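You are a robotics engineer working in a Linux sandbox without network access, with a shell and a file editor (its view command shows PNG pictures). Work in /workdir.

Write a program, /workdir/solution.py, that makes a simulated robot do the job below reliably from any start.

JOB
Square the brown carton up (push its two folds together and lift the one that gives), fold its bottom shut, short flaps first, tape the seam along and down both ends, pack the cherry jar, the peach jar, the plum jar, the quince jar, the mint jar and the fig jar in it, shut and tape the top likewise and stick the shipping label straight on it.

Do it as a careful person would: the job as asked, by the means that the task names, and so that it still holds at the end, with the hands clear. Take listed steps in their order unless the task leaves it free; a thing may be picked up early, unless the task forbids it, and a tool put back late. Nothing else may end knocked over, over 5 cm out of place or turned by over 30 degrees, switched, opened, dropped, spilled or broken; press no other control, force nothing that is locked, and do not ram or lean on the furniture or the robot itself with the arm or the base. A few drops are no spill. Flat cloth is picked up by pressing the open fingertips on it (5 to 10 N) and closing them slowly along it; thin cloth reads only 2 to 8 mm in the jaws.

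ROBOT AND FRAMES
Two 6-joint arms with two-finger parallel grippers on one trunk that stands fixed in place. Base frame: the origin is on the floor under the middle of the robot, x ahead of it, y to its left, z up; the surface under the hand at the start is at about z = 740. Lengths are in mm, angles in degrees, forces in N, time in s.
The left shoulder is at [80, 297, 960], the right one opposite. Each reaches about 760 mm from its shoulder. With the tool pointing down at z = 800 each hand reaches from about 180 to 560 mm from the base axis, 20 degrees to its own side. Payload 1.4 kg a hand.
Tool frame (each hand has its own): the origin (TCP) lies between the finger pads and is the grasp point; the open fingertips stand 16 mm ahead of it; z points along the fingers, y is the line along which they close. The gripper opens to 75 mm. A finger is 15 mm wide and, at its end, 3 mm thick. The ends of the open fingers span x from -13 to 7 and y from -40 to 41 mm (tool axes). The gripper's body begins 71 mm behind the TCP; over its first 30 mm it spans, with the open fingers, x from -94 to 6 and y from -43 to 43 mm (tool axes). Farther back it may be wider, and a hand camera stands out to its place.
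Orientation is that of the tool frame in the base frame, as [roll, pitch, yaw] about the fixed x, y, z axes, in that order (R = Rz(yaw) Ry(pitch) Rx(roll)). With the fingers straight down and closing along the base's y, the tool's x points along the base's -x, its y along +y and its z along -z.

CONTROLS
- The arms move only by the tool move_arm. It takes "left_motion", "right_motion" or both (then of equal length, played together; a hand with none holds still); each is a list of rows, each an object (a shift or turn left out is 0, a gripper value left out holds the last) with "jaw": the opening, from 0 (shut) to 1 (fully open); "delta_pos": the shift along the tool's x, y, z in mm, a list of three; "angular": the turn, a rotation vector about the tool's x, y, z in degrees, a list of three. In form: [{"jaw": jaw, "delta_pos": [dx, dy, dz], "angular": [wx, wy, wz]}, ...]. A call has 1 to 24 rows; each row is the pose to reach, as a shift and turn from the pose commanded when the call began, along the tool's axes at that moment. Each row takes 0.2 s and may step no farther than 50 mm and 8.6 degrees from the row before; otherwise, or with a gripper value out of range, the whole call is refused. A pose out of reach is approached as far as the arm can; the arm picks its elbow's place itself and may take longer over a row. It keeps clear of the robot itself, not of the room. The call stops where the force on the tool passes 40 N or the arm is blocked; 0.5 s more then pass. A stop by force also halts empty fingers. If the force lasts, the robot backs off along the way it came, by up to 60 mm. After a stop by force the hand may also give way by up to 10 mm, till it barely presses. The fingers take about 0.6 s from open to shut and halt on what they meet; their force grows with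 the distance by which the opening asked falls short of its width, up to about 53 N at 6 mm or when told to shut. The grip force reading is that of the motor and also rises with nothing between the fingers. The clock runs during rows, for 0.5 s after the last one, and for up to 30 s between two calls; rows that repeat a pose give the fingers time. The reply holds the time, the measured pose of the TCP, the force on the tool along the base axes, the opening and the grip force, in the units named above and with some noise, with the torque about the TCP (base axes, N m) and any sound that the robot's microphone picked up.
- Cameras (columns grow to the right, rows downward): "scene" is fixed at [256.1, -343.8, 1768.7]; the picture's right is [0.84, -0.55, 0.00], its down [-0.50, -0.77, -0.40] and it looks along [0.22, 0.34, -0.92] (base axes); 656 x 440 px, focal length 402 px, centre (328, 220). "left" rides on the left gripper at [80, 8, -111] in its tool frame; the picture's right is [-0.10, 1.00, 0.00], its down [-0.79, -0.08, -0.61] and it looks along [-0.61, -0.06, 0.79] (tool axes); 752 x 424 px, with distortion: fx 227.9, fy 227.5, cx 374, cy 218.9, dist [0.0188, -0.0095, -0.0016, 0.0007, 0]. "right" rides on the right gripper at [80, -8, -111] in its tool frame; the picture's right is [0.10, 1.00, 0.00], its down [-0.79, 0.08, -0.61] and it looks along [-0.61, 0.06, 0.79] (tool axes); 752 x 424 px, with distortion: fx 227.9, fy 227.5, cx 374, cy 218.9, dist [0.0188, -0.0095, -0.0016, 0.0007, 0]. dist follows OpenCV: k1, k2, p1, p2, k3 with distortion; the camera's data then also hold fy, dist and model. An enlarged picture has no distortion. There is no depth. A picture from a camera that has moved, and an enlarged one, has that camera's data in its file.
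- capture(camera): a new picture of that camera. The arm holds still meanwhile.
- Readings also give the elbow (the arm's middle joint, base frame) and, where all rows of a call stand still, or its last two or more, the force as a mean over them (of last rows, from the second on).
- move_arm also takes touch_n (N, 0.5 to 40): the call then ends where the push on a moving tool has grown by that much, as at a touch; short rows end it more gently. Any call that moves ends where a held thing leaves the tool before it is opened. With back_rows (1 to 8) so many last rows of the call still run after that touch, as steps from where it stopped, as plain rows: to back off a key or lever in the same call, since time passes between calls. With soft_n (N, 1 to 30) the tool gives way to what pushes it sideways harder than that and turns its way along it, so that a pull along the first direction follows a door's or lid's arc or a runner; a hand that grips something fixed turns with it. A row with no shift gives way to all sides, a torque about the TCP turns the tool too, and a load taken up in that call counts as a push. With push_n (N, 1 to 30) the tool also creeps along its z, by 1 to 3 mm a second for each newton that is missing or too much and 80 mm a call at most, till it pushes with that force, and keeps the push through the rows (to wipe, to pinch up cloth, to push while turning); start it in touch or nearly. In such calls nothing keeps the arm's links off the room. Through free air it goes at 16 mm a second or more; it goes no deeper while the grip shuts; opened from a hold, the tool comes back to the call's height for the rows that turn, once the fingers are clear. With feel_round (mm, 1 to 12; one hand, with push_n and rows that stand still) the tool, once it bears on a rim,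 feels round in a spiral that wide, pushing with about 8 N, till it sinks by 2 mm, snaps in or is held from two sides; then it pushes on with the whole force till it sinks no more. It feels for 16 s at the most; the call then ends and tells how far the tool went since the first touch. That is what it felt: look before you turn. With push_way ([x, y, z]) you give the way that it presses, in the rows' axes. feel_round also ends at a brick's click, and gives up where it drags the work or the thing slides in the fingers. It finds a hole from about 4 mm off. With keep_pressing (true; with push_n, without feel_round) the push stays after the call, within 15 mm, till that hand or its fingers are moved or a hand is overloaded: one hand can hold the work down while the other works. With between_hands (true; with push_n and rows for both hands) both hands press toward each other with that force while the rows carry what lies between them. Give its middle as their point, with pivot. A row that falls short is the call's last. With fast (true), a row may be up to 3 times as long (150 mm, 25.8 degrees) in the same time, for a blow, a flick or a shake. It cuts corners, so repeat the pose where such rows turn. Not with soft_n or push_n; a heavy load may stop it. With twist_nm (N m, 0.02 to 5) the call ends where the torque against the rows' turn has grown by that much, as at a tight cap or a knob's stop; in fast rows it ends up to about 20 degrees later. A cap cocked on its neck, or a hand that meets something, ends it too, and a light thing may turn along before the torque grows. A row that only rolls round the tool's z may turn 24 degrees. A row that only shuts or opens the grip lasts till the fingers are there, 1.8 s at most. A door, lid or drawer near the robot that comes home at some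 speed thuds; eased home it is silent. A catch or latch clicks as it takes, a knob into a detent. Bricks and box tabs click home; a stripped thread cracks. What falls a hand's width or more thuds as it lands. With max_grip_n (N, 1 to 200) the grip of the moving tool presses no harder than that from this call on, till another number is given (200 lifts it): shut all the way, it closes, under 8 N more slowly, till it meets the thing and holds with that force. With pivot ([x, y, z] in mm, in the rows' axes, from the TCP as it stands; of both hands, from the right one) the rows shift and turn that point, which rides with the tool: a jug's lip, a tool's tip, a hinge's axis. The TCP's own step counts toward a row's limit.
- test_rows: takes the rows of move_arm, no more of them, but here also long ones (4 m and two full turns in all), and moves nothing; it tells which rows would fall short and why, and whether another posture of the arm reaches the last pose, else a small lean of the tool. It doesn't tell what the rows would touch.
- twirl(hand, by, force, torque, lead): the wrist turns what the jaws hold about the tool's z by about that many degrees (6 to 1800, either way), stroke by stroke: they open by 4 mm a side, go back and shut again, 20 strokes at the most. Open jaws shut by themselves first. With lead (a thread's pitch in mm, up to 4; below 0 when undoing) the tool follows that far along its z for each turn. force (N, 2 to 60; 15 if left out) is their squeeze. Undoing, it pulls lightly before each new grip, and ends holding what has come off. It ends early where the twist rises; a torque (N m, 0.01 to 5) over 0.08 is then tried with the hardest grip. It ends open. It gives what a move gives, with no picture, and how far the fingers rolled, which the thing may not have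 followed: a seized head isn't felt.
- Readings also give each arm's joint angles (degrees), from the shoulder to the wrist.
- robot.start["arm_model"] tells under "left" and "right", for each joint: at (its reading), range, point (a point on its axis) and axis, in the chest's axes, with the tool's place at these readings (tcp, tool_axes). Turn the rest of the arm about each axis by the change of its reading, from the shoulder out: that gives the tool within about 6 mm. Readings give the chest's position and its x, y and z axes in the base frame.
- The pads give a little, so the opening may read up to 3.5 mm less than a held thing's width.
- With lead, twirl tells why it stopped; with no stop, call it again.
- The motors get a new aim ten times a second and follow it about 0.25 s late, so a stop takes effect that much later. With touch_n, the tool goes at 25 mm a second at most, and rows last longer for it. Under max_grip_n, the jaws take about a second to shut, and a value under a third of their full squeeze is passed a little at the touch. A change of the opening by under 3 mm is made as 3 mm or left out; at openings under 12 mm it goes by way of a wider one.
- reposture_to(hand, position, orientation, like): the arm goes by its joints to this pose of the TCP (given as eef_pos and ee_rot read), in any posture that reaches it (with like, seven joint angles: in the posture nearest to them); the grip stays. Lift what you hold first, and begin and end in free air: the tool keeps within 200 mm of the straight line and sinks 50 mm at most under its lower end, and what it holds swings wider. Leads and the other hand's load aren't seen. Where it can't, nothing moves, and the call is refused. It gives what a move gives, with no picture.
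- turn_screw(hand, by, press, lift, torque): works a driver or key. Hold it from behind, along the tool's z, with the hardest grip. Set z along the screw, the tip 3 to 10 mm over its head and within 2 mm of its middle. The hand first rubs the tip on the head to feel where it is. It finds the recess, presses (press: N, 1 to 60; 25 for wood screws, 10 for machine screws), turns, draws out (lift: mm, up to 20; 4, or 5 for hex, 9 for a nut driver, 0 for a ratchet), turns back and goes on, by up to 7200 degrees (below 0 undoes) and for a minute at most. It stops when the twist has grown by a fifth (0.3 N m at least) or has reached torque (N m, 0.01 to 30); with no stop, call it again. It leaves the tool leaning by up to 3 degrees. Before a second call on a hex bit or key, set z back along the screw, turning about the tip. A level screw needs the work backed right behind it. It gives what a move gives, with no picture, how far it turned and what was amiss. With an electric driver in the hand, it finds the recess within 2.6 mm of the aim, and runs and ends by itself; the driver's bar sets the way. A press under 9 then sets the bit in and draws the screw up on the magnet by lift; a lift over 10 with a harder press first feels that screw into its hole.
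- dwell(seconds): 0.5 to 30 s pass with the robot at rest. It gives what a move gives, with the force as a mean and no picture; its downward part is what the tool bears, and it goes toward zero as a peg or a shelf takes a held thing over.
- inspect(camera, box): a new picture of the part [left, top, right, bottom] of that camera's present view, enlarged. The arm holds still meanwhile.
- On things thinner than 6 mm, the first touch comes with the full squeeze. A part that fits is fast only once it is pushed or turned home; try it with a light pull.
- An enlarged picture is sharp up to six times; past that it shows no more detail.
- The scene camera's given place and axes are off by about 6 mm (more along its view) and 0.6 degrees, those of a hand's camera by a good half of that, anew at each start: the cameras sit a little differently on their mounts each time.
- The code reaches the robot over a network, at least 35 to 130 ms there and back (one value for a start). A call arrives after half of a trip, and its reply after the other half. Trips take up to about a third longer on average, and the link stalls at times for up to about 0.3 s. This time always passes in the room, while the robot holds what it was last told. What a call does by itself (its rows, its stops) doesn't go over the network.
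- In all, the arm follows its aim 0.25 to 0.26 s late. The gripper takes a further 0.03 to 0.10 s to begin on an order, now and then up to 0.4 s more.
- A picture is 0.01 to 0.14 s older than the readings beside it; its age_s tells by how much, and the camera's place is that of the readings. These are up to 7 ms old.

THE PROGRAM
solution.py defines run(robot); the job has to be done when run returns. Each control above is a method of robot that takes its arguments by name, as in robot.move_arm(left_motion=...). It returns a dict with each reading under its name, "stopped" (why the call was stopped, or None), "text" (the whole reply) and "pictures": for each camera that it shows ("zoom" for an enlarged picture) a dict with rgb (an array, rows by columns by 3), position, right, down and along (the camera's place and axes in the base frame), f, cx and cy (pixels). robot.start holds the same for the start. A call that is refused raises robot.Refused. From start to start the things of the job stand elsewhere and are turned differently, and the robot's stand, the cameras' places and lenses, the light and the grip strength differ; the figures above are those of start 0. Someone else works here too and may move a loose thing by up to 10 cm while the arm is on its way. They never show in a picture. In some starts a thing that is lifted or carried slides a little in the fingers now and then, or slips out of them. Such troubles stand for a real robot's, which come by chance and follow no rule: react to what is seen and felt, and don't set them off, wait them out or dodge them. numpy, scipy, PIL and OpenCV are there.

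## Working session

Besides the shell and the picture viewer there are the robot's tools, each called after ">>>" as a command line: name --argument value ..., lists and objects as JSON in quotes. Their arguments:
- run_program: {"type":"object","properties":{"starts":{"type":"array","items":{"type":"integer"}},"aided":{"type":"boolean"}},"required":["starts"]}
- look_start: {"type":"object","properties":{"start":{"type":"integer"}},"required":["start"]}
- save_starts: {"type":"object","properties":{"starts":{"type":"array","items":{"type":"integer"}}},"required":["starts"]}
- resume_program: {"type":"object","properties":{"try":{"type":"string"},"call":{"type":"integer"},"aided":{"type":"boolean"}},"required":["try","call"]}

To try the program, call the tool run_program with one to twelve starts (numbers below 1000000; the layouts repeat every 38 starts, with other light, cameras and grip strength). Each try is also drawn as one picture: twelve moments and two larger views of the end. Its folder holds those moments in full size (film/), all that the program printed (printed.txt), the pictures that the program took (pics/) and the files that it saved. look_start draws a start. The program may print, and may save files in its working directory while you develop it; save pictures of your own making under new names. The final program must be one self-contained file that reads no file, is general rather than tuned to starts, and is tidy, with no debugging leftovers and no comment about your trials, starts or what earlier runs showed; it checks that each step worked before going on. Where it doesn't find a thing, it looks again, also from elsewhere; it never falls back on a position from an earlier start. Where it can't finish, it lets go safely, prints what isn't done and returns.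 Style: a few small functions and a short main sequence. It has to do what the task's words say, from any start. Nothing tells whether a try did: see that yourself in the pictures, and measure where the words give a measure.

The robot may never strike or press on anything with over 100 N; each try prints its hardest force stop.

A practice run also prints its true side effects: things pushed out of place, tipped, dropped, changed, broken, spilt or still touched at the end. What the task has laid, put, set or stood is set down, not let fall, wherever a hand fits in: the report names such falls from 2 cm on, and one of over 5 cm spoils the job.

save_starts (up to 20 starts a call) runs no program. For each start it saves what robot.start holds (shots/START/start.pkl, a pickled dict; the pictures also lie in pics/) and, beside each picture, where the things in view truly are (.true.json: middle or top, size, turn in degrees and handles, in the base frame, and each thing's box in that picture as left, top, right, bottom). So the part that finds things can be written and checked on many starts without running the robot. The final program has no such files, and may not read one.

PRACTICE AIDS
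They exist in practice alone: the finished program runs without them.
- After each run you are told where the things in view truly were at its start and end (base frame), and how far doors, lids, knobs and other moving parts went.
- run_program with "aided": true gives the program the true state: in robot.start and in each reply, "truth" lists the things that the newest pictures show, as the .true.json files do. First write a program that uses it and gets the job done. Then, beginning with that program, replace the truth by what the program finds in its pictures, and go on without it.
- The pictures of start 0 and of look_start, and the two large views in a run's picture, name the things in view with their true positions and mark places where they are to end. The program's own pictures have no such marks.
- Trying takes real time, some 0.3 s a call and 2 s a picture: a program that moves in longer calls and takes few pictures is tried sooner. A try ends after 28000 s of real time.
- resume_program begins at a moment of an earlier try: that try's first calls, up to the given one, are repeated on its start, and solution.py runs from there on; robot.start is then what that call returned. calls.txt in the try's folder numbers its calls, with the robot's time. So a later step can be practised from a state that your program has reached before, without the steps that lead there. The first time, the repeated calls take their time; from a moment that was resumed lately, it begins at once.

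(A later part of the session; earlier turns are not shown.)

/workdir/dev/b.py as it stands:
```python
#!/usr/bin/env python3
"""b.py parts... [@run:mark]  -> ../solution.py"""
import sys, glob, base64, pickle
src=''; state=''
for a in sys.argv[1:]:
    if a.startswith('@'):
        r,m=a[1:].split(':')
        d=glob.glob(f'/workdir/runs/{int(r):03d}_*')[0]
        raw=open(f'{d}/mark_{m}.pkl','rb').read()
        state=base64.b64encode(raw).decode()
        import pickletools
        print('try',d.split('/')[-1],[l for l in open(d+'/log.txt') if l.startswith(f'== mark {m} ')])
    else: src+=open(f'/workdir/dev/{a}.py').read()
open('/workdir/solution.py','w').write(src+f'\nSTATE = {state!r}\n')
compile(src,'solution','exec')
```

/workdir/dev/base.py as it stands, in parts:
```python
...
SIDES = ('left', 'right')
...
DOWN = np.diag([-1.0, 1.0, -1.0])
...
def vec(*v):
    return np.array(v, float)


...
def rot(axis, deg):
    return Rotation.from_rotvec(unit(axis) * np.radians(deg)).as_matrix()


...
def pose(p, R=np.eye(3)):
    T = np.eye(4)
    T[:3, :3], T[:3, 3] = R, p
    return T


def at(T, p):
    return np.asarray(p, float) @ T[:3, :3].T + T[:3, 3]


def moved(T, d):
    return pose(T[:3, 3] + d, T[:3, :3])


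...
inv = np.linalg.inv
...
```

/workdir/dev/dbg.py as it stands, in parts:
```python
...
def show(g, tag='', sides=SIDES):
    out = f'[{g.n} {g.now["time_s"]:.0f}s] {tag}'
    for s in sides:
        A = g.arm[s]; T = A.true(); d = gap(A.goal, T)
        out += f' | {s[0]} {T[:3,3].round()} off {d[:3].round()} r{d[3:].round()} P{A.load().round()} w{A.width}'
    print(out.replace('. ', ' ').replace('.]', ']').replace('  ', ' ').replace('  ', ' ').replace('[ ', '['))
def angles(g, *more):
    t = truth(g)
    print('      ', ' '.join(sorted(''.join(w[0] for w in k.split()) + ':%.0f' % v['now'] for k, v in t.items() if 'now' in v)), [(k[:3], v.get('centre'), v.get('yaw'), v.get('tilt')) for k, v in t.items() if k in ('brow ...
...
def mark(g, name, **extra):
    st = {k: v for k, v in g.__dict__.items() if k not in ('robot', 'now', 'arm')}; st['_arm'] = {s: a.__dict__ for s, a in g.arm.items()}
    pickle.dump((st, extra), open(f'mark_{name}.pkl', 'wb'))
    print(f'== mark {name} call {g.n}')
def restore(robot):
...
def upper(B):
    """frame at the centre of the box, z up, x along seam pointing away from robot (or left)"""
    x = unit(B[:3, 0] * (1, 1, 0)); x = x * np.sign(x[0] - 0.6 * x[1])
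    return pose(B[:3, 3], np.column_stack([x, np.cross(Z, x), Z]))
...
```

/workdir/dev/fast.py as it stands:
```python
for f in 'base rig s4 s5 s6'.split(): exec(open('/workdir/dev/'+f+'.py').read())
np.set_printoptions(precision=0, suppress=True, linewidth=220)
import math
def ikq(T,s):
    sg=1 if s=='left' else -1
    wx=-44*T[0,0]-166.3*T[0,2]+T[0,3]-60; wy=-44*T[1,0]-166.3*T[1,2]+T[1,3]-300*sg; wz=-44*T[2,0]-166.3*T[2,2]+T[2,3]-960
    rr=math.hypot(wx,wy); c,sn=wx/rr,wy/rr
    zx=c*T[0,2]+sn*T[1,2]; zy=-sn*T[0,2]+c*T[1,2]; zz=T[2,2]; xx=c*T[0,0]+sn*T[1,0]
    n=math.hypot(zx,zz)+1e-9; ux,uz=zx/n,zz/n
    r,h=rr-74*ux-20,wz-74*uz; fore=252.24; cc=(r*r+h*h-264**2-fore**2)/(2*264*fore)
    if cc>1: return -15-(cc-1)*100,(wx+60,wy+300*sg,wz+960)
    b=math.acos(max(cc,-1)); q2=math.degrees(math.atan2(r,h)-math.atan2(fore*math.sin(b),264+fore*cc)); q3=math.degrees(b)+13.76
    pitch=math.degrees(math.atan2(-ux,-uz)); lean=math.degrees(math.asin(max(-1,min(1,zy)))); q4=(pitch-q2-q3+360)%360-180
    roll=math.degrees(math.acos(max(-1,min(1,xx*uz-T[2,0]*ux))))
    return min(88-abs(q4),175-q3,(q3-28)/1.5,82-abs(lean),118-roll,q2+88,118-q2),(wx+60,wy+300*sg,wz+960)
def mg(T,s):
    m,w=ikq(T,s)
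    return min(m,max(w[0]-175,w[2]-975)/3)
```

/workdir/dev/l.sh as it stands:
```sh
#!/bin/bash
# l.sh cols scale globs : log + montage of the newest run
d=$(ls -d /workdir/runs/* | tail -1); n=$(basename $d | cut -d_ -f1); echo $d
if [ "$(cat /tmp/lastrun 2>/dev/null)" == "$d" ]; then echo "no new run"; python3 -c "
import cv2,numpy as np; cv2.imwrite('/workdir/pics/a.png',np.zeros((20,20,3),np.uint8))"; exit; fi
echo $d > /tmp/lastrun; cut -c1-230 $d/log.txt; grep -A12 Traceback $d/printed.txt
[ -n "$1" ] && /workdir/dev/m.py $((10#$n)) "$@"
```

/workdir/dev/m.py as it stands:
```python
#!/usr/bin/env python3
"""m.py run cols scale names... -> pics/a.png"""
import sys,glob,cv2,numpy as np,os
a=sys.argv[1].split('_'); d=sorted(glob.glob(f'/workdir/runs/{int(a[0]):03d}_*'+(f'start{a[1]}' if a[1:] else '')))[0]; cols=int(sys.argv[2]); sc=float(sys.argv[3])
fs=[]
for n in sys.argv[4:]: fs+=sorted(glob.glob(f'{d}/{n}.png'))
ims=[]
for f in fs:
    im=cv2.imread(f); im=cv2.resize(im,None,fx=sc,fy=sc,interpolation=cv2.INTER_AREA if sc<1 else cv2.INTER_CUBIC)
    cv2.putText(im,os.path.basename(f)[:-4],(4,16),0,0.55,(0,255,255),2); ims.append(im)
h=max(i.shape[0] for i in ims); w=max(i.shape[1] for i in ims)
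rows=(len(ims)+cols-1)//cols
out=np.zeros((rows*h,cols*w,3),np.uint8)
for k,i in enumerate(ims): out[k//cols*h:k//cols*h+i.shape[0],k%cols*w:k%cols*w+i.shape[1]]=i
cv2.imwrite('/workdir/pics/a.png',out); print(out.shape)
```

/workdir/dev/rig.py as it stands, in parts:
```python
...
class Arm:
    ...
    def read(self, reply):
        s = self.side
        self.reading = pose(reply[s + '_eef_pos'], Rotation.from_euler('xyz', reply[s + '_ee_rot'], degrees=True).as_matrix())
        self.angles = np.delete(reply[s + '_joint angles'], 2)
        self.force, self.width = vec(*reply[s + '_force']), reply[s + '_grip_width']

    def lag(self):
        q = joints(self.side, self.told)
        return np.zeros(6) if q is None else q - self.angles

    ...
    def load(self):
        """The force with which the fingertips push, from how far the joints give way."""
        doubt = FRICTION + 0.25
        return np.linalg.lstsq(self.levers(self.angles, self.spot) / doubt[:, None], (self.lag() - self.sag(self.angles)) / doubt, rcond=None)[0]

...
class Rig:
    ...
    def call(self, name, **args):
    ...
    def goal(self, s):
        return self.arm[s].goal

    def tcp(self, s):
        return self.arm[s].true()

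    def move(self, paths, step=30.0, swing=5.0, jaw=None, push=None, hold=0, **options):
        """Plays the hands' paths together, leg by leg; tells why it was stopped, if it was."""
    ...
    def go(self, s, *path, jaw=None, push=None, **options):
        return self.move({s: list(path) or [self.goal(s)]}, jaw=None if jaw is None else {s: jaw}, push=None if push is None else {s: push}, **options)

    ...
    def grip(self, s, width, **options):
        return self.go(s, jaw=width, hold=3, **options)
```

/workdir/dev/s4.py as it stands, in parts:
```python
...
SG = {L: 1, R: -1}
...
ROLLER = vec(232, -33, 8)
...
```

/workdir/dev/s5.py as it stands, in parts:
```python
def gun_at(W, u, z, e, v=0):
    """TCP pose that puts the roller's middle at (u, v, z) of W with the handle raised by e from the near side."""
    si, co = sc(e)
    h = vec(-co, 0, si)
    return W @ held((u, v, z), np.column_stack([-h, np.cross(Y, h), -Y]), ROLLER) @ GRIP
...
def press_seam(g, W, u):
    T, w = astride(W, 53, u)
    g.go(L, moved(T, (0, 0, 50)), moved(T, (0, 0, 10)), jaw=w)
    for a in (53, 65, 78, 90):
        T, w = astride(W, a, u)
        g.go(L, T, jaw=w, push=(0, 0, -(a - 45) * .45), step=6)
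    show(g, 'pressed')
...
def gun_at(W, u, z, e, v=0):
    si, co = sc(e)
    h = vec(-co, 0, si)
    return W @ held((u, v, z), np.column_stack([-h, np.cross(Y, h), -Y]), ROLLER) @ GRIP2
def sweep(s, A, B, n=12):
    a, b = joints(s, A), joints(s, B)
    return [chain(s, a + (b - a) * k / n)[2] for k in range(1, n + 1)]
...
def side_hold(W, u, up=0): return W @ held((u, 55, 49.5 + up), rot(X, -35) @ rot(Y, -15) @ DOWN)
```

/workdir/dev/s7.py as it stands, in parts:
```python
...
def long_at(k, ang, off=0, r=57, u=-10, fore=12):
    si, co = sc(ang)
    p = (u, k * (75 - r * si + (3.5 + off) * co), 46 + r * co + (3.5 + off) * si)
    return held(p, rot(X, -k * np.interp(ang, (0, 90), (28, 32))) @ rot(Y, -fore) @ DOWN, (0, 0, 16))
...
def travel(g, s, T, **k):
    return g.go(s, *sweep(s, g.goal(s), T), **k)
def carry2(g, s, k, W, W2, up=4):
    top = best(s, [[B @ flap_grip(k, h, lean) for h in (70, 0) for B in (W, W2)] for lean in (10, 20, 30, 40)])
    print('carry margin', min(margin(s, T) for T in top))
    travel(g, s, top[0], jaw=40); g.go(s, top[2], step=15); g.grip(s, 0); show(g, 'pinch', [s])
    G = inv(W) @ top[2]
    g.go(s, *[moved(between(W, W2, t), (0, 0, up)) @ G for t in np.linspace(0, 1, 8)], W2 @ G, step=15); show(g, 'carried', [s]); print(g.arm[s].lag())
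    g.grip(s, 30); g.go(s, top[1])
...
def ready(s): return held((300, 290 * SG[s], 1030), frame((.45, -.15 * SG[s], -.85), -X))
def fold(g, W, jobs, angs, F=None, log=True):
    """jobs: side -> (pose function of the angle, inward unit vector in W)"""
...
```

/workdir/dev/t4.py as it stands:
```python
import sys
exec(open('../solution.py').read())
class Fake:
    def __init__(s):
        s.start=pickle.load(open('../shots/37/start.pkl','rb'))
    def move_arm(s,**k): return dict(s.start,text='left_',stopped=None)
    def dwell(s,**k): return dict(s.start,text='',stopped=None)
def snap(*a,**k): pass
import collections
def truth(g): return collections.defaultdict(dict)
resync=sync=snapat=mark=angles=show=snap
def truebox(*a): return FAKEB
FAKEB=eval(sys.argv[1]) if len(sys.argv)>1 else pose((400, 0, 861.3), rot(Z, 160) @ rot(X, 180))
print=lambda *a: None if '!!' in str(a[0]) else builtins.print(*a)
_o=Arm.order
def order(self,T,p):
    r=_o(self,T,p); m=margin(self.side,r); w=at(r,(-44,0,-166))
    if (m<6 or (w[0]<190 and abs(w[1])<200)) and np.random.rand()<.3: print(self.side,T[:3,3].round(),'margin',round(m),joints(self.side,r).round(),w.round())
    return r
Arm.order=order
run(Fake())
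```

```bash
cd /workdir/dev; cat ../runs/036*/solution.py 2>/dev/null | sed -n '/^def run/,/^STATE/p' | cut -c1-260 | head -30; cat ../runs/036*/log.txt | cut -c1-200 | tail -22; cat ../runs/041*/solution.py 2>/dev/null | sed -n '/^def run/,/^STATE/p' | cut -c1-260 | head -20; cat t10.py t11.py | cut -c1-240
```

```text
def run(robot):
    g, ex = restore(robot); W = ex['W']; A = g.arm[R]
    regrip(g, pose((330, -250, 761), rot(Z, -70)))
    mark(g, 'gun', W=W)
    g.go(R, *sweep(R, g.goal(R), gun_at(W, 140, 100, 80, -130))); show(g, 'up'); snap(g, 's0')
    press_seam(g, W, -50); W = upper(truebox(g, 'b0'))
    def look(n, u, z):
        snapat(g, n, at(W, (u, 0, z)), 110)
        t = truth(g).get('red tape gun', {})
        print(n, 'roller', at(inv(W) @ g.tcp(R), A.spot), 'P', W[:3, :3].T @ A.load(), 'lag', A.lag(), t.get('centre'), t.get('yaw'), t.get('tilt'), truth(g)['brown carton']['centre'])
    g.go(R, gun_at(W, 150, 70, 90), gun_at(W, 145, 0, 95)); look('t0', 110, 40)
    mark(g, 'far', W=W)
    P = lambda u, z: W[:3, :3] @ vec(u, 0, z)
    g.go(R, gun_at(W, 127, 0, 95), push=P(-5, 0), step=4); look('t1', 110, 40)
    g.go(R, gun_at(W, 127, 25, 95), push=P(-5, 2), step=5); look('t2', 110, 40)
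    g.go(R, gun_at(W, 127, 49, 95), step=5); look('t3', 110, 40)
    g.go(R, gun_at(W, 123, 59, 92), gun_at(W, 113.5, 63, 90), push=P(-3, -6), step=4); look('t4', 110, 40)
    g.go(R, gun_at(W, 60, 63, 85), push=P(-3, -12), step=5); look('t5', 80, 40)
    mark(g, 'top', W=W)

STATE = 'gASVowwAAAAAAAB9lCiMAW6US36MBnNjZW5lMJR9lCiMCHBvc2l0aW9ulIwWbnVtcHkuX2NvcmUubXVsdGlhcnJheZSMDF9yZWNvbnN0cnVjdJSTlIwFbnVtcHmUjAduZGFycmF5lJOUSwCFlEMBYpSHlFKUKEsBSwOFlGgIjAVkdHlwZZSTlIwCZjiUiYiHlFKUKEsDjAE8lE5OTkr/////Sv////9LAHSUYolDGGZmZmZmpmhAMzMzMzO
[129 324s] down | r [332 -257 759] off [2 -7 -1] r[-2 -0 -2] P[1 3 -7] w21.8
{'name': 'red tape gun', 'centre': [381.0, -338.0, 769.0], 'size': [307.0, 125.0, 58.0], 'yaw': -72.0, 'tilt': 0, 'foot_top_z': [740.0, 798.0], 'handles': [[335.0, -255.0, 769.0]]} [ 379.9 -331.6  761
[136 339s] held | r [348 -299 762] off [1 -2 1] r[-1 -0 1] P[1 -1 -5] w21.8
== mark gun call 137
[139 349s] up | l [319 196 1051] off [-2 2 -2] r[0 0 1] P[-2 2 4] w0.0 | r [520 -190 1139] off [-0 -0 -8] r[0 3 -1] P[-1 1 6] w21.8
[145 356s] pressed | l [377 -2 920] off [-0 3 -5] r[1 -0 -1] P[1 0 -15] w43.4 | r [517 -188 1140] off [-3 1 -6] r[1 3 0] P[-0 0 4] w21.8
       bbf:90 bw:90 fbf:90 lbf:90 rbf:90 rw:90 [('bro', [459.0, 47.0, 861.0], 159.0, 90)]
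       box [431.5 -25.  861. ] x [ 94. -35.   0.] z [  -0.   -0. -100.]
t0 roller [136.8  -8.8  -3.2] P [-0.2  4.   2.5] lag [ 0.1  0.3 -0.1 -5.1 -0.7  1. ] [620.0, -95.0, 986.0] 160.0 90 [459.0, 47.0, 861.0]
== mark far call 148
t1 roller [127.4  -0.2  -1.9] P [-4.8  1.5  2.1] lag [ 0.5 -0.6  0.2  0.4 -2.7  6.3] [611.0, -91.0, 987.0] 152.0 91 [459.0, 47.0, 861.0]
   >> ['heard: rip']
t2 roller [128.3   1.2  24.2] P [-5.  -1.   3.2] lag [ 0.4 -0.8 -0.   1.6 -2.9  6.8] [612.0, -89.0, 1013.0] 152.0 91 [459.0, 47.0, 861.0]
   >> ['heard: rip']
t3 roller [128.4   1.4  49.5] P [-5.  -0.6  2.6] lag [ 0.4 -0.7  0.1  1.3 -3.   6.8] [612.0, -89.0, 1038.0] 152.0 91 [459.0, 47.0, 861.0]
t4 roller [127.5  -4.   47.2] P [-4.1 -1.1  1.2] lag [ 0.3 -0.8  0.3  1.4 -2.5  4.8] [594.0, -85.0, 1044.0] -52.0 89 [458.0, 46.0, 861.0]
t5 roller [114.8  -7.5  46.5] P [-10.6  -4.1   1.6] lag [ 0.7 -1.   0.7  6.1 -5.7 11.7] [557.0, -76.0, 1051.0] -26.0 90 [458.0, 46.0, 862.0]
== mark top call 158
def run(robot):
    g, ex = restore(robot); A = g.arm[R]
    G = pose((330, -250, 761), rot(Z, -70))
    up = lambda z: G @ pose((0, 0, z)) @ GRIP2
    g.go(R, *sweep(R, g.goal(R), up(130))); g.go(R, up(15), step=15); g.go(R, up(-1), step=4); show(g, 'down', [R])
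    A.burden = (0, vec(0, 0, 0)); A.spot = vec(0, 0, 12)
    g.grip(R, 50); g.go(R, up(130)); g.go(R, *sweep(R, g.goal(R), ready(R)))
    W = upper(truebox(g, 'b0')); print(truth(g).get('red tape gun'))
    mark(g, 'parked', W=W)
    W = tumble(g, W, W, pose((385, -30, 0), rot(Z, -8)), corners((-113.5, -78, -121.3), (113.5, 78, 50)), {L: -62, R: -48}, 'p')
    mark(g, 'quarter', W=W)
    W = tumble(g, W, pose((480, -10, 0), rot(Z, -5)), pose((390, 0, 0)), corners((-121.3, -78, -113.5), (50, 78, 113.5)), {L: -58, R: -50}, 'q')
    g.move({s: sweep(s, g.goal(s), ready(s)) for s in SIDES})
    mark(g, 'upright', W=W)

STATE = 'gASV5wwAAAAAAAB9lCiMAW6US8KMBnNjZW5lMJR9lCiMCHBvc2l0aW9ulIwWbnVtcHkuX2NvcmUubXVsdGlhcnJheZSMDF9yZWNvbnN0cnVjdJSTlIwFbnVtcHmUjAduZGFycmF5lJOUSwCFlEMBYpSHlFKUKEsBSwOFlGgIjAVkdHlwZZSTlIwCZjiUiYiHlFKUKEsDjAE8lE5OTkr/////Sv////9LAHSUYolDGGZmZmZmpmhAMzMzMzO
exec(open('fast.py').read())
def bar(dirn,v=0,z=46):
    d=rot(Z,dirn)@X
    return held(vec(0,v,z)+d*55, frame(d*np.sin(np.radians(40))-Z*np.cos(np.radians(40)), Z), (-10,0,16))
for s in SIDES:
  for dirn in (0,180,90,-90):
    print(s,dirn)
    for az in (-60,-45,-30,-20,-10,0,15):
        row=''
        for y in (-90,0,90):
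            row+=' | y%4d:'%y
            for x in (370,410,450,490,530):
                W=pose((x,y,787.2),rot(Z,az)); row+='%4d'%min(mg(moved(W@bar(dirn),(0,0,h)),s) for h in (0,40))
        if max(int(t) for t in row.replace('|','').replace(':',': ').split() if t.lstrip('-').isdigit() and t not in ('90','0'))>2: print('  az%4d'%az,row)
exec(open('fast.py').read()); exec(open('s7.py').read())
T={'shorts':[(s,short_at(s,a,off=o)) for s in SIDES for a,o in ((0,20),(60,0),(106,0))],
'bar':[(R,bar_at(z,20)) for z in (46,100)],
'long-':[(L,long_at(-1,a,o)) for a,o in ((0,20),(90,0))],
'long+':[(L,long_at(1,a,o)) for a,o in ((0,20),(90,0))],
'jars':[(L,slot_at(r,u,z)) for r in (1,-1) for u,z in ((50,15),(-50,15),(16,110))],
'grip-':[(R,flap_grip(-1,u)) for u in (0,60)],'grip+':[(R,flap_grip(1,u)) for u in (0,60)]}
def table(T,zc,azs,ys,xs):
  for k,P in T.items():
    print(k)
    for az in azs:
        print('  az%4d'%az,''.join(' | y%4d:'%y+''.join('%4d'%min(mg(pose((x,y,zc),rot(Z,az))@p,s) for s,p in P) for x in xs) for y in ys))
if __name__=='__main__':
  table(T,787.2,(-90,-75,-60,-45),(-40,10,60),(360,390,420,450,480))
  table({'bshorts':[(s,short_at(s,a,off=o)) for s in SIDES for a,o in ((0,20),(60,0),(138,0))]},861.2,(-90,-75,-60,-45),(-40,10,60),(360,390,420,450,480))
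```

```bash
cd /workdir/dev; cat t7.py t8.py | cut -c1-260
```

```text
exec(open('fast.py').read())
PATH=((142,-10,85),(128,70,82),(0,64,78),(-113,64,55),(-138,30,43),(-128,-10,43),(-128,10,62))
import sys
for gam in (0,12):
  GRIP2=pose((52,0,0),rot(Y,-gam)@DOWN@rot(Z,180)); loc=[gun_at(np.eye(4),*p) for p in PATH]
  for zc in (861.2,789.5):
    for az in (-40,-30,-20,-10):
        print('gam',gam,'zc',zc,'az',az,end=' | ')
        for y in (-90,-30,30,90):
            print('y',y,end=': ')
            for x in range(430,551,30):
                W=pose((x,y,zc),rot(Z,az)); print('%3d'%min(mg(W@P,R) for P in loc),end='')
            print(end=' | ')
        print()
exec(open('fast.py').read())
from scipy.optimize import differential_evolution as de
def ry(a):
    s,c=math.sin(math.radians(a)),math.cos(math.radians(a)); return np.array([[c,0,s,0],[0,1,0,0],[-s,0,c,0],[0,0,0,1.]])
def rz(a,p):
    s,c=math.sin(math.radians(a)),math.cos(math.radians(a)); return np.array([[c,-s,0,p[0]],[s,c,0,p[1]],[0,0,1,p[2]],[0,0,0,1.]])
def H(s,al,be,flip):
    d=ry(be)[:3,2]; si,co=sc(al)
    return held(vec(0,SG[s]*78.5,0),frame(-SG[s]*co*Y-si*d,-ry(be)[:3,0]*flip),(-2,0,16))
def score(x,x0,y0,az0,z0,z1,flip,sense):
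    al,bl,ar,br,x1,y1,az1=x
    h={L:H(L,al,bl,flip),R:H(R,ar,br,flip)}; m=99
    for s in np.linspace(0,1,6):
        B=rz(az0+(az1-az0)*s,(x0+(x1-x0)*s,y0+(y1-y0)*s,z0+(z1-z0)*s+55*math.sin(math.pi*s)))@ry(90*s*sense)
        for k in SIDES:
            T=B@h[k]; m=min(m,mg(T,k),(min(at(T,[(105,0,-125),(-94,43,-80),(-94,-43,-80)])[:,2])-750)/1)
    return -m
for flip,amax in ((1,35),(1,52),(-1,52)):
  for sense in (1,-1):
    for st in ((436,-30,-19,861,853),(480,0,0,853,790),(400,0,0,853,790)):
        r=de(score,[(5,amax),(-180,180),(5,amax),(-180,180),(380,480),(-80,80),(-30,30)],args=st+(flip,sense),maxiter=40,popsize=10,seed=1,polish=False)
        print(flip,sense,st,round(-r.fun),r.x)
```

```bash
cd /workdir/dev; cat > s8.py <<'EOF'
GRIP2 = pose((52, 0, 0), rot(Y, -12) @ DOWN @ rot(Z, 180))
def get_gun(g, G):
    up = lambda z: G @ pose((0, 0, z)) @ GRIP2
    A = g.arm[R]
    travel(g, R, up(100), jaw=55); g.go(R, up(0), step=15); g.grip(R, 0); show(g, 'held', [R])
    A.burden = (4.5, at(inv(GRIP2), (125, 15, 8))); A.spot = at(inv(GRIP2), ROLLER)
    g.go(R, up(150), step=15); show(g, 'lifted', [R]); print(truth(g).get('red tape gun'))
def tape(g, W, log=True):
    A = g.arm[R]; P = lambda u, z: W[:3, :3] @ vec(u, 0, z)
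    def look(n, pic=False):
        if pic: snap(g, n); snap(g, 'c' + n, L); angles(g)
        print(n, 'roller', at(inv(W) @ g.tcp(R), A.spot), 'P', W[:3, :3].T @ A.load(), 'lag', A.lag())
    G = lambda *a: gun_at(W, *a)
    g.go(R, G(150, 90, 85), G(145, -8, 85)); look('t0', True)
    g.go(R, G(128, -8, 85), push=P(-5, 0), step=4); look('t1')
    g.go(R, G(128, 50, 85), push=P(-5, 2), step=8); look('t2')
    g.go(R, G(126, 72, 83), push=P(-1, 3), step=5)
    g.go(R, G(100, 68, 82), push=P(-3, 0), step=5)
    g.go(R, G(100, 64, 80), push=P(-2, -6), step=5); look('t3')
    g.go(R, G(50, 64, 80), push=P(-3, -8), step=8); look('t4', True)
    g.go(L, moved(g.goal(L), (0, 0, 25)), push=(0, 0, 0), step=8)
    g.go(L, side_hold(W, -50, 40), jaw=0); g.go(L, side_hold(W, -50), push=(0, 0, -12), step=8)
    g.go(R, G(-105, 64.5, 75), push=P(0, -5), step=10); look('t5', True)
    g.go(R, G(-113, 64.5, 55), push=P(0, -2), step=8)
    g.go(R, G(-128, 64, 48), G(-136, 50, 42), G(-136, 30, 42), push=P(0, 0), step=8); look('t6')
    g.go(R, G(-128.5, 30, 42), push=P(3, 0), step=5); look('t7')
    g.go(R, G(-128.5, -12, 42), step=5); look('t8', True)
EOF
cat > e16.py <<'EOF'
def run(robot):
    g, ex = restore(robot); W = ex['W']
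    W2 = pose((500, -30, W[2, 3]), rot(Z, -25))
    carry2(g, L, 1, W, W2); travel(g, L, ready(L)); W = upper(truebox(g, 'a0'))
    jobs = {s: (lambda a, off=0, s=s: long_at(SG[s], a, off, u=-20, fore=20), -SG[s] * Y) for s in SIDES}
    g.move({s: sweep(s, g.goal(s), moved(W @ jobs[s][0](0, 25), (0, 0, 60))) for s in SIDES}, jaw={L: 0, R: 0})
    g.move({s: [W @ jobs[s][0](0, 15), W @ jobs[s][0](0)] for s in SIDES}, step=15)
    fold(g, W, jobs, range(10, 91, 10)); snap(g, 'a1'); angles(g); g.call('dwell', seconds=10)
    g.move({s: [W @ jobs[s][0](a) for a in (75, 60, 45)] + [W @ jobs[s][0](40, 30)] for s in SIDES}, push={s: (0, 0, 0) for s in SIDES}, step=12)
    g.move({s: sweep(s, g.goal(s), ready(s)) for s in SIDES}); W = upper(truebox(g, 'a2')); mark(g, 'longs', W=W)
    get_gun(g, pose((330, -250, 761), rot(Z, -70)))
    travel(g, R, gun_at(W, 140, 140, 80, -130)); press_seam(g, W, -45); W = upper(truebox(g, 'a3')); mark(g, 'pressed', W=W)
    tape(g, W); mark(g, 'down', W=W)
EOF
./b.py base rig calv dbg s4 s5 s6 s7 s8 e16 @49:long1; python3 t4.py "pose((500,-30,787.2),rot(Z,-25))" | tail -20
```

```text
try 049_start37 ['== mark long1 call 407\n']
70 {'l': (18.0, 142, 120), 'r': (18.0, 103, 24)}
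80 {'l': (18.0, 129, 144), 'r': (18.0, 107, 43)}
90 {'l': (18.0, 111, 165), 'r': (18.0, 109, 62)}
None
t0 roller [-382.7 -127.4  145. ] P [388.8 102.4 356.6] lag [-41.1  16.7   3.8 -98.2 -54.7 -70.3]
t1 roller [-382.7 -127.4  145. ] P [355.3  97.2 328.7] lag [-39.6  13.1   9.8 -97.3 -57.2 -63.5]
t2 roller [-382.7 -127.4  145. ] P [392.6 102.8 374.3] lag [-39.6   9.1   1.7 -84.8 -57.6 -63.5]
t3 roller [-382.8 -127.5  144.5] P [340.7  84.2 312.2] lag [-36.3  -0.1  15.8 -90.1 -50.1 -72.1]
t4 roller [-382.8 -127.5  144.3] P [272.6  69.7 242.9] lag [-32.1  -8.1  28.1 -93.3 -46.7 -66.1]
t5 roller [-382.8 -127.5  144.3] P [46.6 11.  -2.3] lag [  -9.8  -31.4   55.5 -106.2  -22.   -67.8]
right [ 307.   69. 1009.] margin 32 [ 64.  -6. 143. -45.  96. -43.] [ 183.  -50. 1084.]
right [292.  76. 997.] margin 30 [ 68.  -3. 145. -51. 101. -47.] [ 165.  -42. 1068.]
right [279.  82. 976.] margin 28 [ 72.   2. 147. -60. 105. -50.] [ 149.  -34. 1044.]
t6 roller [-383.8 -126.   147.1] P [-275.8  -77.9 -377.2] lag [  22.5  -21.9   74.3 -142.5   15.6  -99. ]
t7 roller [-383.8 -126.   147.1] P [-255.6  -74.5 -356.8] lag [  20.3  -22.2   74.5 -142.5   13.7 -102.1]
right [286.  79. 944.] margin 18 [ 69.  10. 150. -70. 103. -54.] [ 158.  -39. 1012.]
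right [286.  79. 939.] margin 16 [ 69.  11. 150. -72. 103. -54.] [ 158.  -39. 1007.]
right [286.  79. 930.] margin 13 [ 69.  13. 151. -75. 103. -54.] [158. -39. 997.]
right [286.  79. 920.] margin 10 [ 69.  16. 151. -78. 103. -54.] [158. -39. 988.]
t8 roller [-383.8 -126.   147.1] P [-288.8  -77.6 -399.6] lag [  20.3  -10.9   77.1 -156.2   13.8 -102.1]
```

>>> resume_program --try "049_start37" --call 407 --aided true

```text
start 37: the program ran to its end; ended at 986 s after 59 calls; force stops 0; side effects: post carton left top is still touched; post tape gun is still touched; post carton front top is still touched; picture: runs/050_start37/film.png
truly, at the start (base frame, mm): brown carton middle [440.0, 110.0, 742.0], turned -90.0 degrees; cherry jar middle [634.0, 268.0, 770.0], turned 34.0 degrees; brown carton inside top [400.0, 110.0, 818.0], turned -90.0 degrees; peach jar middle [479.0, 336.0, 770.0], turned -90.0 degrees; plum jar middle [425.0, 478.0, 770.0], turned -170.0 degrees; quince jar middle [345.0, 316.0, 770.0], turned 68.0 degrees; mint jar middle [628.0, 180.0, 770.0], turned 109.0 degrees; fig jar middle [629.0, 368.0, 770.0], turned 34.0 degrees; shipping label middle [525.0, -390.0, 815.0], turned -90.0 degrees; brown carton back bottom flap middle [356.0, -40.0, 751.0], turned to 0.0 degrees (shut 90.0, open 0.0); brown carton right bottom flap middle [360.0, -75.0, 744.0], turned to -0.0 degrees (shut 90.0, open 0.0); brown carton left bottom flap middle [360.0, 145.0, 748.0], turned to 0.0 degrees (shut 90.0, open 0.0); brown carton front bottom flap middle [356.0, 110.0, 742.0], turned to 0.0 degrees (shut 90.0, open 0.0); brown carton back wall middle [440.0, -40.0, 751.0], turned to 178.0 degrees (shut 90.0, open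 0.0); brown carton right wall middle [440.0, -75.0, 744.0], turned to 2.0 degrees (shut 90.0, open 0.0); brown carton left wall middle [440.0, 145.0, 748.0], turned to 2.0 degrees (shut 90.0, open 0.0)
truly, at the end (base frame, mm): brown carton middle [491.0, 1.0, 787.0], turned -21.0 degrees; cherry jar middle [516.0, -135.0, 778.0], turned 169.0 degrees; peach jar middle [477.0, -36.0, 774.0], turned -145.0 degrees; plum jar middle [452.0, -108.0, 774.0], turned -66.0 degrees; shipping label middle [525.0, -390.0, 815.0], turned -90.0 degrees; brown carton front top flap middle [502.0, 28.0, 858.0], turned to -49.5 degrees (shut 90.0, open 0.0); brown carton left top flap middle [395.0, -45.0, 824.0], turned to 97.5 degrees (shut 90.0, open 0.0); red tape gun middle [272.0, -28.0, 921.0], turned -16.0 degrees; brown carton left wall middle [360.0, -31.0, 787.0], turned to 89.7 degrees (shut 90.0, open 0.0); brown carton back top flap middle [448.0, -115.0, 856.0], turned to 52.3 degrees (shut 90.0, open 0.0); brown carton right top flap middle [533.0, -98.0, 831.0], turned to 87.3 degrees (shut 90.0, open 0.0); brown carton back wall middle [437.0, -143.0, 787.0], turned to 90.3 degrees (shut 90.0, open 0.0); brown carton right wall middle [569.0, -111.0, 787.0], turned to 89.7 degrees (shut 90.0, open 0.0); leaflet middle [789.0, 50.0, 873.0], turned -90.0 degrees; label feeder middle [551.0, -390.0, 777.0], turned -90.0 degrees
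truly, parts that move: brown carton back bottom flap turns from 90 (shut) to 0 (open) degrees: 0 at the start, 0 to 90.1 on the way, 90.1 at the end; brown carton right bottom flap turns from 90 (shut) to 0 (open) degrees: -0 at the start, -0 to 89.7 on the way, 89.7 at the end; brown carton left bottom flap turns from 90 (shut) to 0 (open) degrees: 0 at the start, 0 to 89.7 on the way, 89.7 at the end; brown carton front bottom flap turns from 90 (shut) to 0 (open) degrees: 0 at the start, 0 to 90.1 on the way, 90.1 at the end; brown carton back wall turns from 90 (shut) to 0 (open) degrees: 178 at the start, 90.3 to 178 on the way, 90.3 at the end; brown carton right wall turns from 90 (shut) to 0 (open) degrees: 2 at the start, 2 to 89.7 on the way, 89.7 at the end; brown carton left wall turns from 90 (shut) to 0 (open) degrees: 2 at the start, 2 to 89.7 on the way, 89.7 at the end; brown carton left top flap turns from 90 (shut) to 0 (open) degrees: 86.5 at the start, 85.5 to 97.5 on the way, 97.5 at the end
```

```bash
cd /workdir/dev; ./l.sh 4 0.65 'a*' 't?' 'ct*'
```

```text
/workdir/runs/050_start37
carry margin 48.929352755242235
[410 881s] pinch | l [479 24 874] off [-1 -6 -1] r[-0 0 -1] P[1 -1 -2] w2.5
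[411 885s] carried | l [526 28 874] off [-6 -11 -1] r[-1 1 -3] P[5 1 -4] w2.5
[-0.3 -0.   0.7 -1.4  3.2  1.7]
       bbf:90 btf:51 bw:90 ftf:-2 ltf:87 lw:90 rtf:87 rw:90 [('bro', [523.0, 29.0, 787.0], -29.0, 90)]
       box [486.3 -38.6 787.1] x [-88.  48.  -0.] z [  0.   0. 100.]
10 {'l': (3.0, 4, 4), 'r': (3.0, -4, -5)}
20 {'l': (4.6, 1, 3), 'r': (1.4, -6, -8)}
30 {'l': (4.9, 1, 4), 'r': (0.0, 0, 0)}
40 {'l': (5.1, -2, 4), 'r': (0.0, -1, 1)}
50 {'l': (4.3, -3, 6), 'r': (0.0, -1, -1)}
60 {'l': (3.2, -3, 8), 'r': (0.0, 0, 0)}
70 {'l': (2.1, -1, 5), 'r': (0.0, -1, 2)}
80 {'l': (1.7, -1, 7), 'r': (0.0, -1, 2)}
90 {'l': (1.2, -2, 8), 'r': (0.0, -2, 2)}
       bbf:90 btf:51 bw:90 fbf:90 ftf:2 ltf:87 lw:90 rbf:90 rtf:87 [('bro', [488.0, -9.0, 787.0], -15.0, 90)]
       bbf:90 btf:50 bw:90 ftf:2 ltf:87 lw:90 rtf:87 [('bro', [488.0, -9.0, 787.0], -15.0, 90)]
       box [467.9 -83.6 787.1] x [-97.  26.  -0.] z [  0.   0. 100.]
== mark longs call 431
[435 938s] held | r [350 -298 758] off [2 1 -3] r[-0 -1 1] P[-1 1 5] w21.8
[436 940s] lifted | r [349 -296 910] off [1 3 -1] r[0 -0 1] P[-0 0 1] w21.8
{'name': 'red tape gun', 'centre': [383.0, -336.0, 921.0], 'size': [307.0, 125.0, 58.0], 'yaw': -69.0, 'tilt': 1, 'foot_top_z': [890.0, 953.0], 'handles': [[333.0, -255.0, 922.0]]}
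[442 954s] pressed | l [414 -71 845] off [-3 -1 -6] r[0 0 1] P[1 0 -17] w43.7 | r [569 -239 1106] off [-3 -1 -5] r[0 3 -0] P[0 1 0] w21.8
       bbf:90 btf:90 bw:90 fbf:90 ftf:2 ltf:90 lw:90 rtf:90 [('bro', [488.0, -9.0, 787.0], -15.0, 90)]
       box [468.  -83.5 787.2] x [-97.  26.  -0.] z [ -0.   0. 100.]
== mark pressed call 443
       bbf:90 btf:90 bw:90 fbf:90 ftf:2 ltf:90 lw:90 rbf:90 rtf:90 [('bro', [488.0, -9.0, 787.0], -15.0, 90)]
t0 roller [142.8  -2.8  -7.2] P [ 0.4  1.8 -2.1] lag [ 0.1  0.3 -0.8 -2.6 -0.8 -0.6]
   >> ['heard: rip']
t1 roller [128.9   0.1  -7.3] P [-4.8 -1.9  1.7] lag [ 0.2  0.1 -1.3  2.9 -3.7  5. ]
   >> ['heard: rip']
t2 roller [128.8   0.9  52.5] P [-5.1 -2.1  1.7] lag [ 0.2 -0.5 -0.8  3.6 -4.3  4.5]
t3 roller [70.7  3.4 67.3] P [ 1.8  1.5 -9.7] lag [ 0.1  0.3  0.1  0.3  1.7 -3.6]
   >> ['right hand out of reach, approached as far as the arm can: row 7 (row 7: the arm would meet the other arm; short by 9.0 mm and 1.0 degrees)']
       bbf:90 btf:90 bw:90 fbf:90 ftf:2 ltf:90 lw:90 rbf:90 rtf:90 [('bro', [488.0, -10.0, 787.0], -15.0, 90)]
t4 roller [42.9  7.  65.7] P [-0.4 -0.7 -4.1] lag [-0.   0.  -0.   0.1 -0.  -0.1]
   >> ['left hand out of reach, approached as far as the arm can: row 1 (row 1: the arm would meet the other arm; short by 13.0 mm and 0.0 degrees)']
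   >> ['heard: snap']
       bbf:90 btf:61 bw:90 fbf:90 ftf:-49 ltf:97 lw:90 rbf:90 rtf:88 rw:90 [('bro', [491.0, 1.0, 787.0], -21.0, 90)]
t5 roller [-148.6  -15.5   58.9] P [  5.3  29.9 -33.3] lag [-0.1 -0.3  3.5 -9.3  0.8 -3.8]
t6 roller [-155.7  -16.3   36.3] P [ 101.2  120.1 -108.6] lag [ -2.6   8.7   5.4 -23.   -2.6  -8.1]
t7 roller [-142.8  -14.5   39.4] P [ 103.3  117.4 -103.9] lag [ -2.7   8.7   4.9 -22.4  -2.5  -9.6]
   !! margin right [ 65.   -3.2 176.7 -84.9  89.1 -55.6]
       bbf:90 btf:52 bw:90 fbf:90 ftf:-50 ltf:98 lw:90 rbf:90 rtf:87 rw:90 [('bro', [491.0, 1.0, 787.0], -21.0, 90)]
t8 roller [-142.5   -3.1    6.5] P [ 106.8  124.  -103.3] lag [ -3.6  16.4   2.7 -28.8  -2.8  -8.6]
== mark down call 466
(858, 1956, 3)
```

View /workdir/pics/a.png

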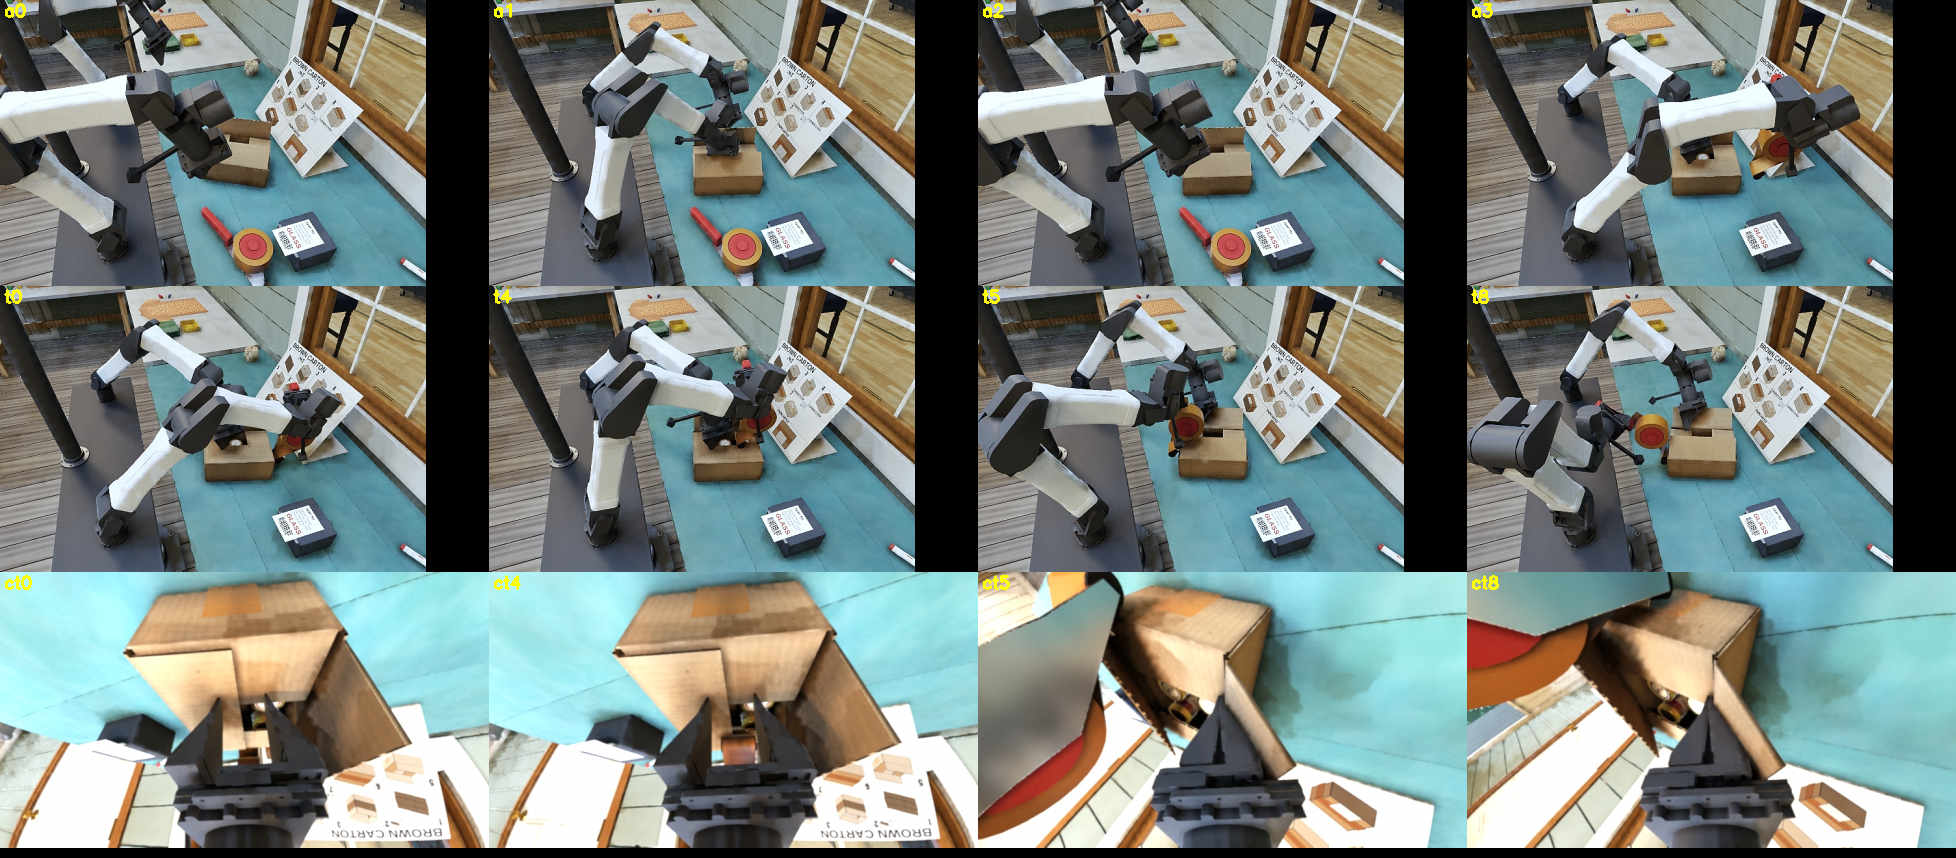

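```bash
cd /workdir/dev
python3 - <<'EOF'
s=open('s8.py').read()
s=s.replace("""    g.go(R, G(100, 68, 82), push=P(-3, 0), step=5)
    g.go(R, G(100, 64, 80), push=P(-2, -6), step=5); look('t3')
    g.go(R, G(50, 64, 80), push=P(-3, -8), step=8); look('t4', True)
""","""    g.go(R, G(104, 68, 83), push=P(0, 0), step=5); look('t3')
    g.go(R, G(96, 64, 83), push=P(0, -8), step=5); look('t4', True)
""").replace("g.go(R, G(126, 72, 83), push=P(-1, 3), step=5)","g.go(R, G(127, 72, 83), push=P(0, 3), step=5); look('t2b')")
open('s8.py','w').write(s)
EOF
cat > e16.py <<'EOF'
def run(robot):
    g, ex = restore(robot); W = ex['W']
    W2 = pose((520, -15, W[2, 3]), rot(Z, -23))
    carry2(g, L, 1, W, W2); travel(g, L, ready(L)); W = upper(truebox(g, 'a0'))
    jobs = {s: (lambda a, off=0, s=s: long_at(SG[s], a, off, u=-20, fore=20), -SG[s] * Y) for s in SIDES}
    g.move({s: sweep(s, g.goal(s), moved(W @ jobs[s][0](0 if s == L else 45, 25), (0, 0, 60))) for s in SIDES}, jaw={L: 0, R: 0})
    g.move({L: W @ jobs[L][0](0, 15), R: W @ jobs[R][0](50, 10)}, step=15)
    fold(g, W, {R: jobs[R]}, range(50, 91, 10)); g.go(R, push=(0, 0, -18)); g.go(L, W @ jobs[L][0](0), step=8)
    fold(g, W, {L: jobs[L]}, range(10, 91, 10)); snap(g, 'a1'); angles(g); g.call('dwell', seconds=10)
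    g.move({s: [W @ jobs[s][0](a) for a in (75, 60, 45)] + [W @ jobs[s][0](40, 30)] for s in SIDES}, push={s: (0, 0, 0) for s in SIDES}, step=12)
    g.move({s: sweep(s, g.goal(s), ready(s)) for s in SIDES}); W = upper(truebox(g, 'a2')); mark(g, 'longs', W=W)
    get_gun(g, pose((330, -250, 761), rot(Z, -70)))
    travel(g, R, gun_at(W, 140, 140, 80, -130)); press_seam(g, W, -50); W = upper(truebox(g, 'a3')); mark(g, 'pressed', W=W)
    tape(g, W); mark(g, 'down', W=W)
EOF
./b.py base rig calv dbg s4 s5 s6 s7 s8 e16 @49:long1
```

```text
try 049_start37 ['== mark long1 call 407\n']
```

>>> resume_program --try "049_start37" --call 407 --aided true

```text
start 37: the program crashed; ended at 893 s after 8 calls; force stops 0; side effects: none; picture: runs/051_start37/film.png
truly, at the start (base frame, mm): brown carton middle [440.0, 110.0, 742.0], turned -90.0 degrees; cherry jar middle [634.0, 268.0, 770.0], turned 34.0 degrees; brown carton inside top [400.0, 110.0, 818.0], turned -90.0 degrees; peach jar middle [479.0, 336.0, 770.0], turned -90.0 degrees; plum jar middle [425.0, 478.0, 770.0], turned -170.0 degrees; quince jar middle [345.0, 316.0, 770.0], turned 68.0 degrees; mint jar middle [628.0, 180.0, 770.0], turned 109.0 degrees; fig jar middle [629.0, 368.0, 770.0], turned 34.0 degrees; shipping label middle [525.0, -390.0, 815.0], turned -90.0 degrees; brown carton back bottom flap middle [356.0, -40.0, 751.0], turned to 0.0 degrees (shut 90.0, open 0.0); brown carton right bottom flap middle [360.0, -75.0, 744.0], turned to -0.0 degrees (shut 90.0, open 0.0); brown carton left bottom flap middle [360.0, 145.0, 748.0], turned to 0.0 degrees (shut 90.0, open 0.0); brown carton front bottom flap middle [356.0, 110.0, 742.0], turned to 0.0 degrees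 (shut 90.0, open 0.0); brown carton back wall middle [440.0, -40.0, 751.0], turned to 178.0 degrees (shut 90.0, open 0.0); brown carton right wall middle [440.0, -75.0, 744.0], turned to 2.0 degrees (shut 90.0, open 0.0); brown carton left wall middle [440.0, 145.0, 748.0], turned to 2.0 degrees (shut 90.0, open 0.0)
truly, at the end (base frame, mm): brown carton middle [541.0, 43.0, 787.0], turned -26.0 degrees; peach jar middle [524.0, 8.0, 774.0], turned -151.0 degrees; quince jar middle [588.0, -22.0, 778.0], turned -20.0 degrees; shipping label middle [525.0, -390.0, 815.0], turned -90.0 degrees; red tape gun middle [384.0, -338.0, 769.0], turned -69.0 degrees; brown carton back top flap middle [487.0, -68.0, 857.0], turned to 50.6 degrees (shut 90.0, open 0.0); brown carton back wall middle [474.0, -95.0, 787.0], turned to 90.3 degrees (shut 90.0, open 0.0); brown carton left top flap middle [442.0, 7.0, 831.0], turned to 86.8 degrees (shut 90.0, open 0.0); brown carton left wall middle [407.0, 24.0, 787.0], turned to 89.7 degrees (shut 90.0, open 0.0); label feeder middle [551.0, -390.0, 777.0], turned -90.0 degrees; brown carton front top flap middle [542.0, 44.0, 871.0], turned to -1.4 degrees (shut 90.0, open 0.0); brown carton right top flap middle [574.0, -58.0, 831.0], turned to 87.2 degrees (shut 90.0, open 0.0)
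truly, parts that move: brown carton back bottom flap turns from 90 (shut) to 0 (open) degrees: 0 at the start, 0 to 0 on the way, 0 at the end; brown carton right bottom flap turns from 90 (shut) to 0 (open) degrees: -0 at the start, -0 to -0 on the way, -0 at the end; brown carton left bottom flap turns from 90 (shut) to 0 (open) degrees: 0 at the start, 0 to 0 on the way, 0 at the end; brown carton front bottom flap turns from 90 (shut) to 0 (open) degrees: 0 at the start, 0 to 0 on the way, 0 at the end; brown carton back wall turns from 90 (shut) to 0 (open) degrees: 178 at the start, 90.3 to 178 on the way, 90.3 at the end; brown carton right wall turns from 90 (shut) to 0 (open) degrees: 2 at the start, 2 to 89.7 on the way, 89.7 at the end; brown carton left wall turns from 90 (shut) to 0 (open) degrees: 2 at the start, 2 to 89.7 on the way, 89.7 at the end; brown carton left top flap turns from 90 (shut) to 0 (open) degrees: 86.8 at the start, 86.8 to 86.8 on the way, 86.8 at the end
Traceback (most recent call last):
  File "solution.py", line 588, in run
    g.move({s: sweep(s, g.goal(s), moved(W @ jobs[s][0](0 if s == L else 45, 25), (0, 0, 60))) for s in SIDES}, jaw={L: 0, R: 0})
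               ~~~~~^^^^^^^^^^^^^^^^^^^^^^^^^^^^^^^^^^^^^^^^^^^^^^^^^^^^^^^^^^^^^^^^^^^^^^^^^^
  File "solution.py", line 443, in sweep
    return [chain(s, a + (b - a) * k / n)[2] for k in range(1, n + 1)]
                          ~~^~~
TypeError: unsupported operand type(s) for -: 'NoneType' and 'float'
```

```bash
cd /workdir/dev; ./l.sh 4 0.65 'a*' 't?' 'ct*'
```

```text
/workdir/runs/051_start37
carry margin 48.929352755242235
[410 881s] pinch | l [480 24 875] off [-0 -5 -0] r[-0 -0 -1] P[1 -1 -2] w2.5
[411 885s] carried | l [544 43 875] off [-5 -12 -0] r[-1 1 -3] P[5 2 -4] w2.5
[-0.4  0.   0.6 -1.2  3.   1.4]
       btf:51 bw:90 ftf:-1 ltf:87 lw:90 rtf:87 [('bro', [541.0, 43.0, 787.0], -26.0, 90)]
       box [507.4 -25.7 787. ] x [-90.  44.   0.] z [  0.  -0. 100.]
Traceback (most recent call last):
  File "solution.py", line 588, in run
    g.move({s: sweep(s, g.goal(s), moved(W @ jobs[s][0](0 if s == L else 45, 25), (0, 0, 60))) for s in SIDES}, jaw={L: 0, R: 0})
               ~~~~~^^^^^^^^^^^^^^^^^^^^^^^^^^^^^^^^^^^^^^^^^^^^^^^^^^^^^^^^^^^^^^^^^^^^^^^^^^
  File "solution.py", line 443, in sweep
    return [chain(s, a + (b - a) * k / n)[2] for k in range(1, n + 1)]
                          ~~^~~
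TypeError: unsupported operand type(s) for -: 'NoneType' and 'float'
(286, 1704, 3)
```

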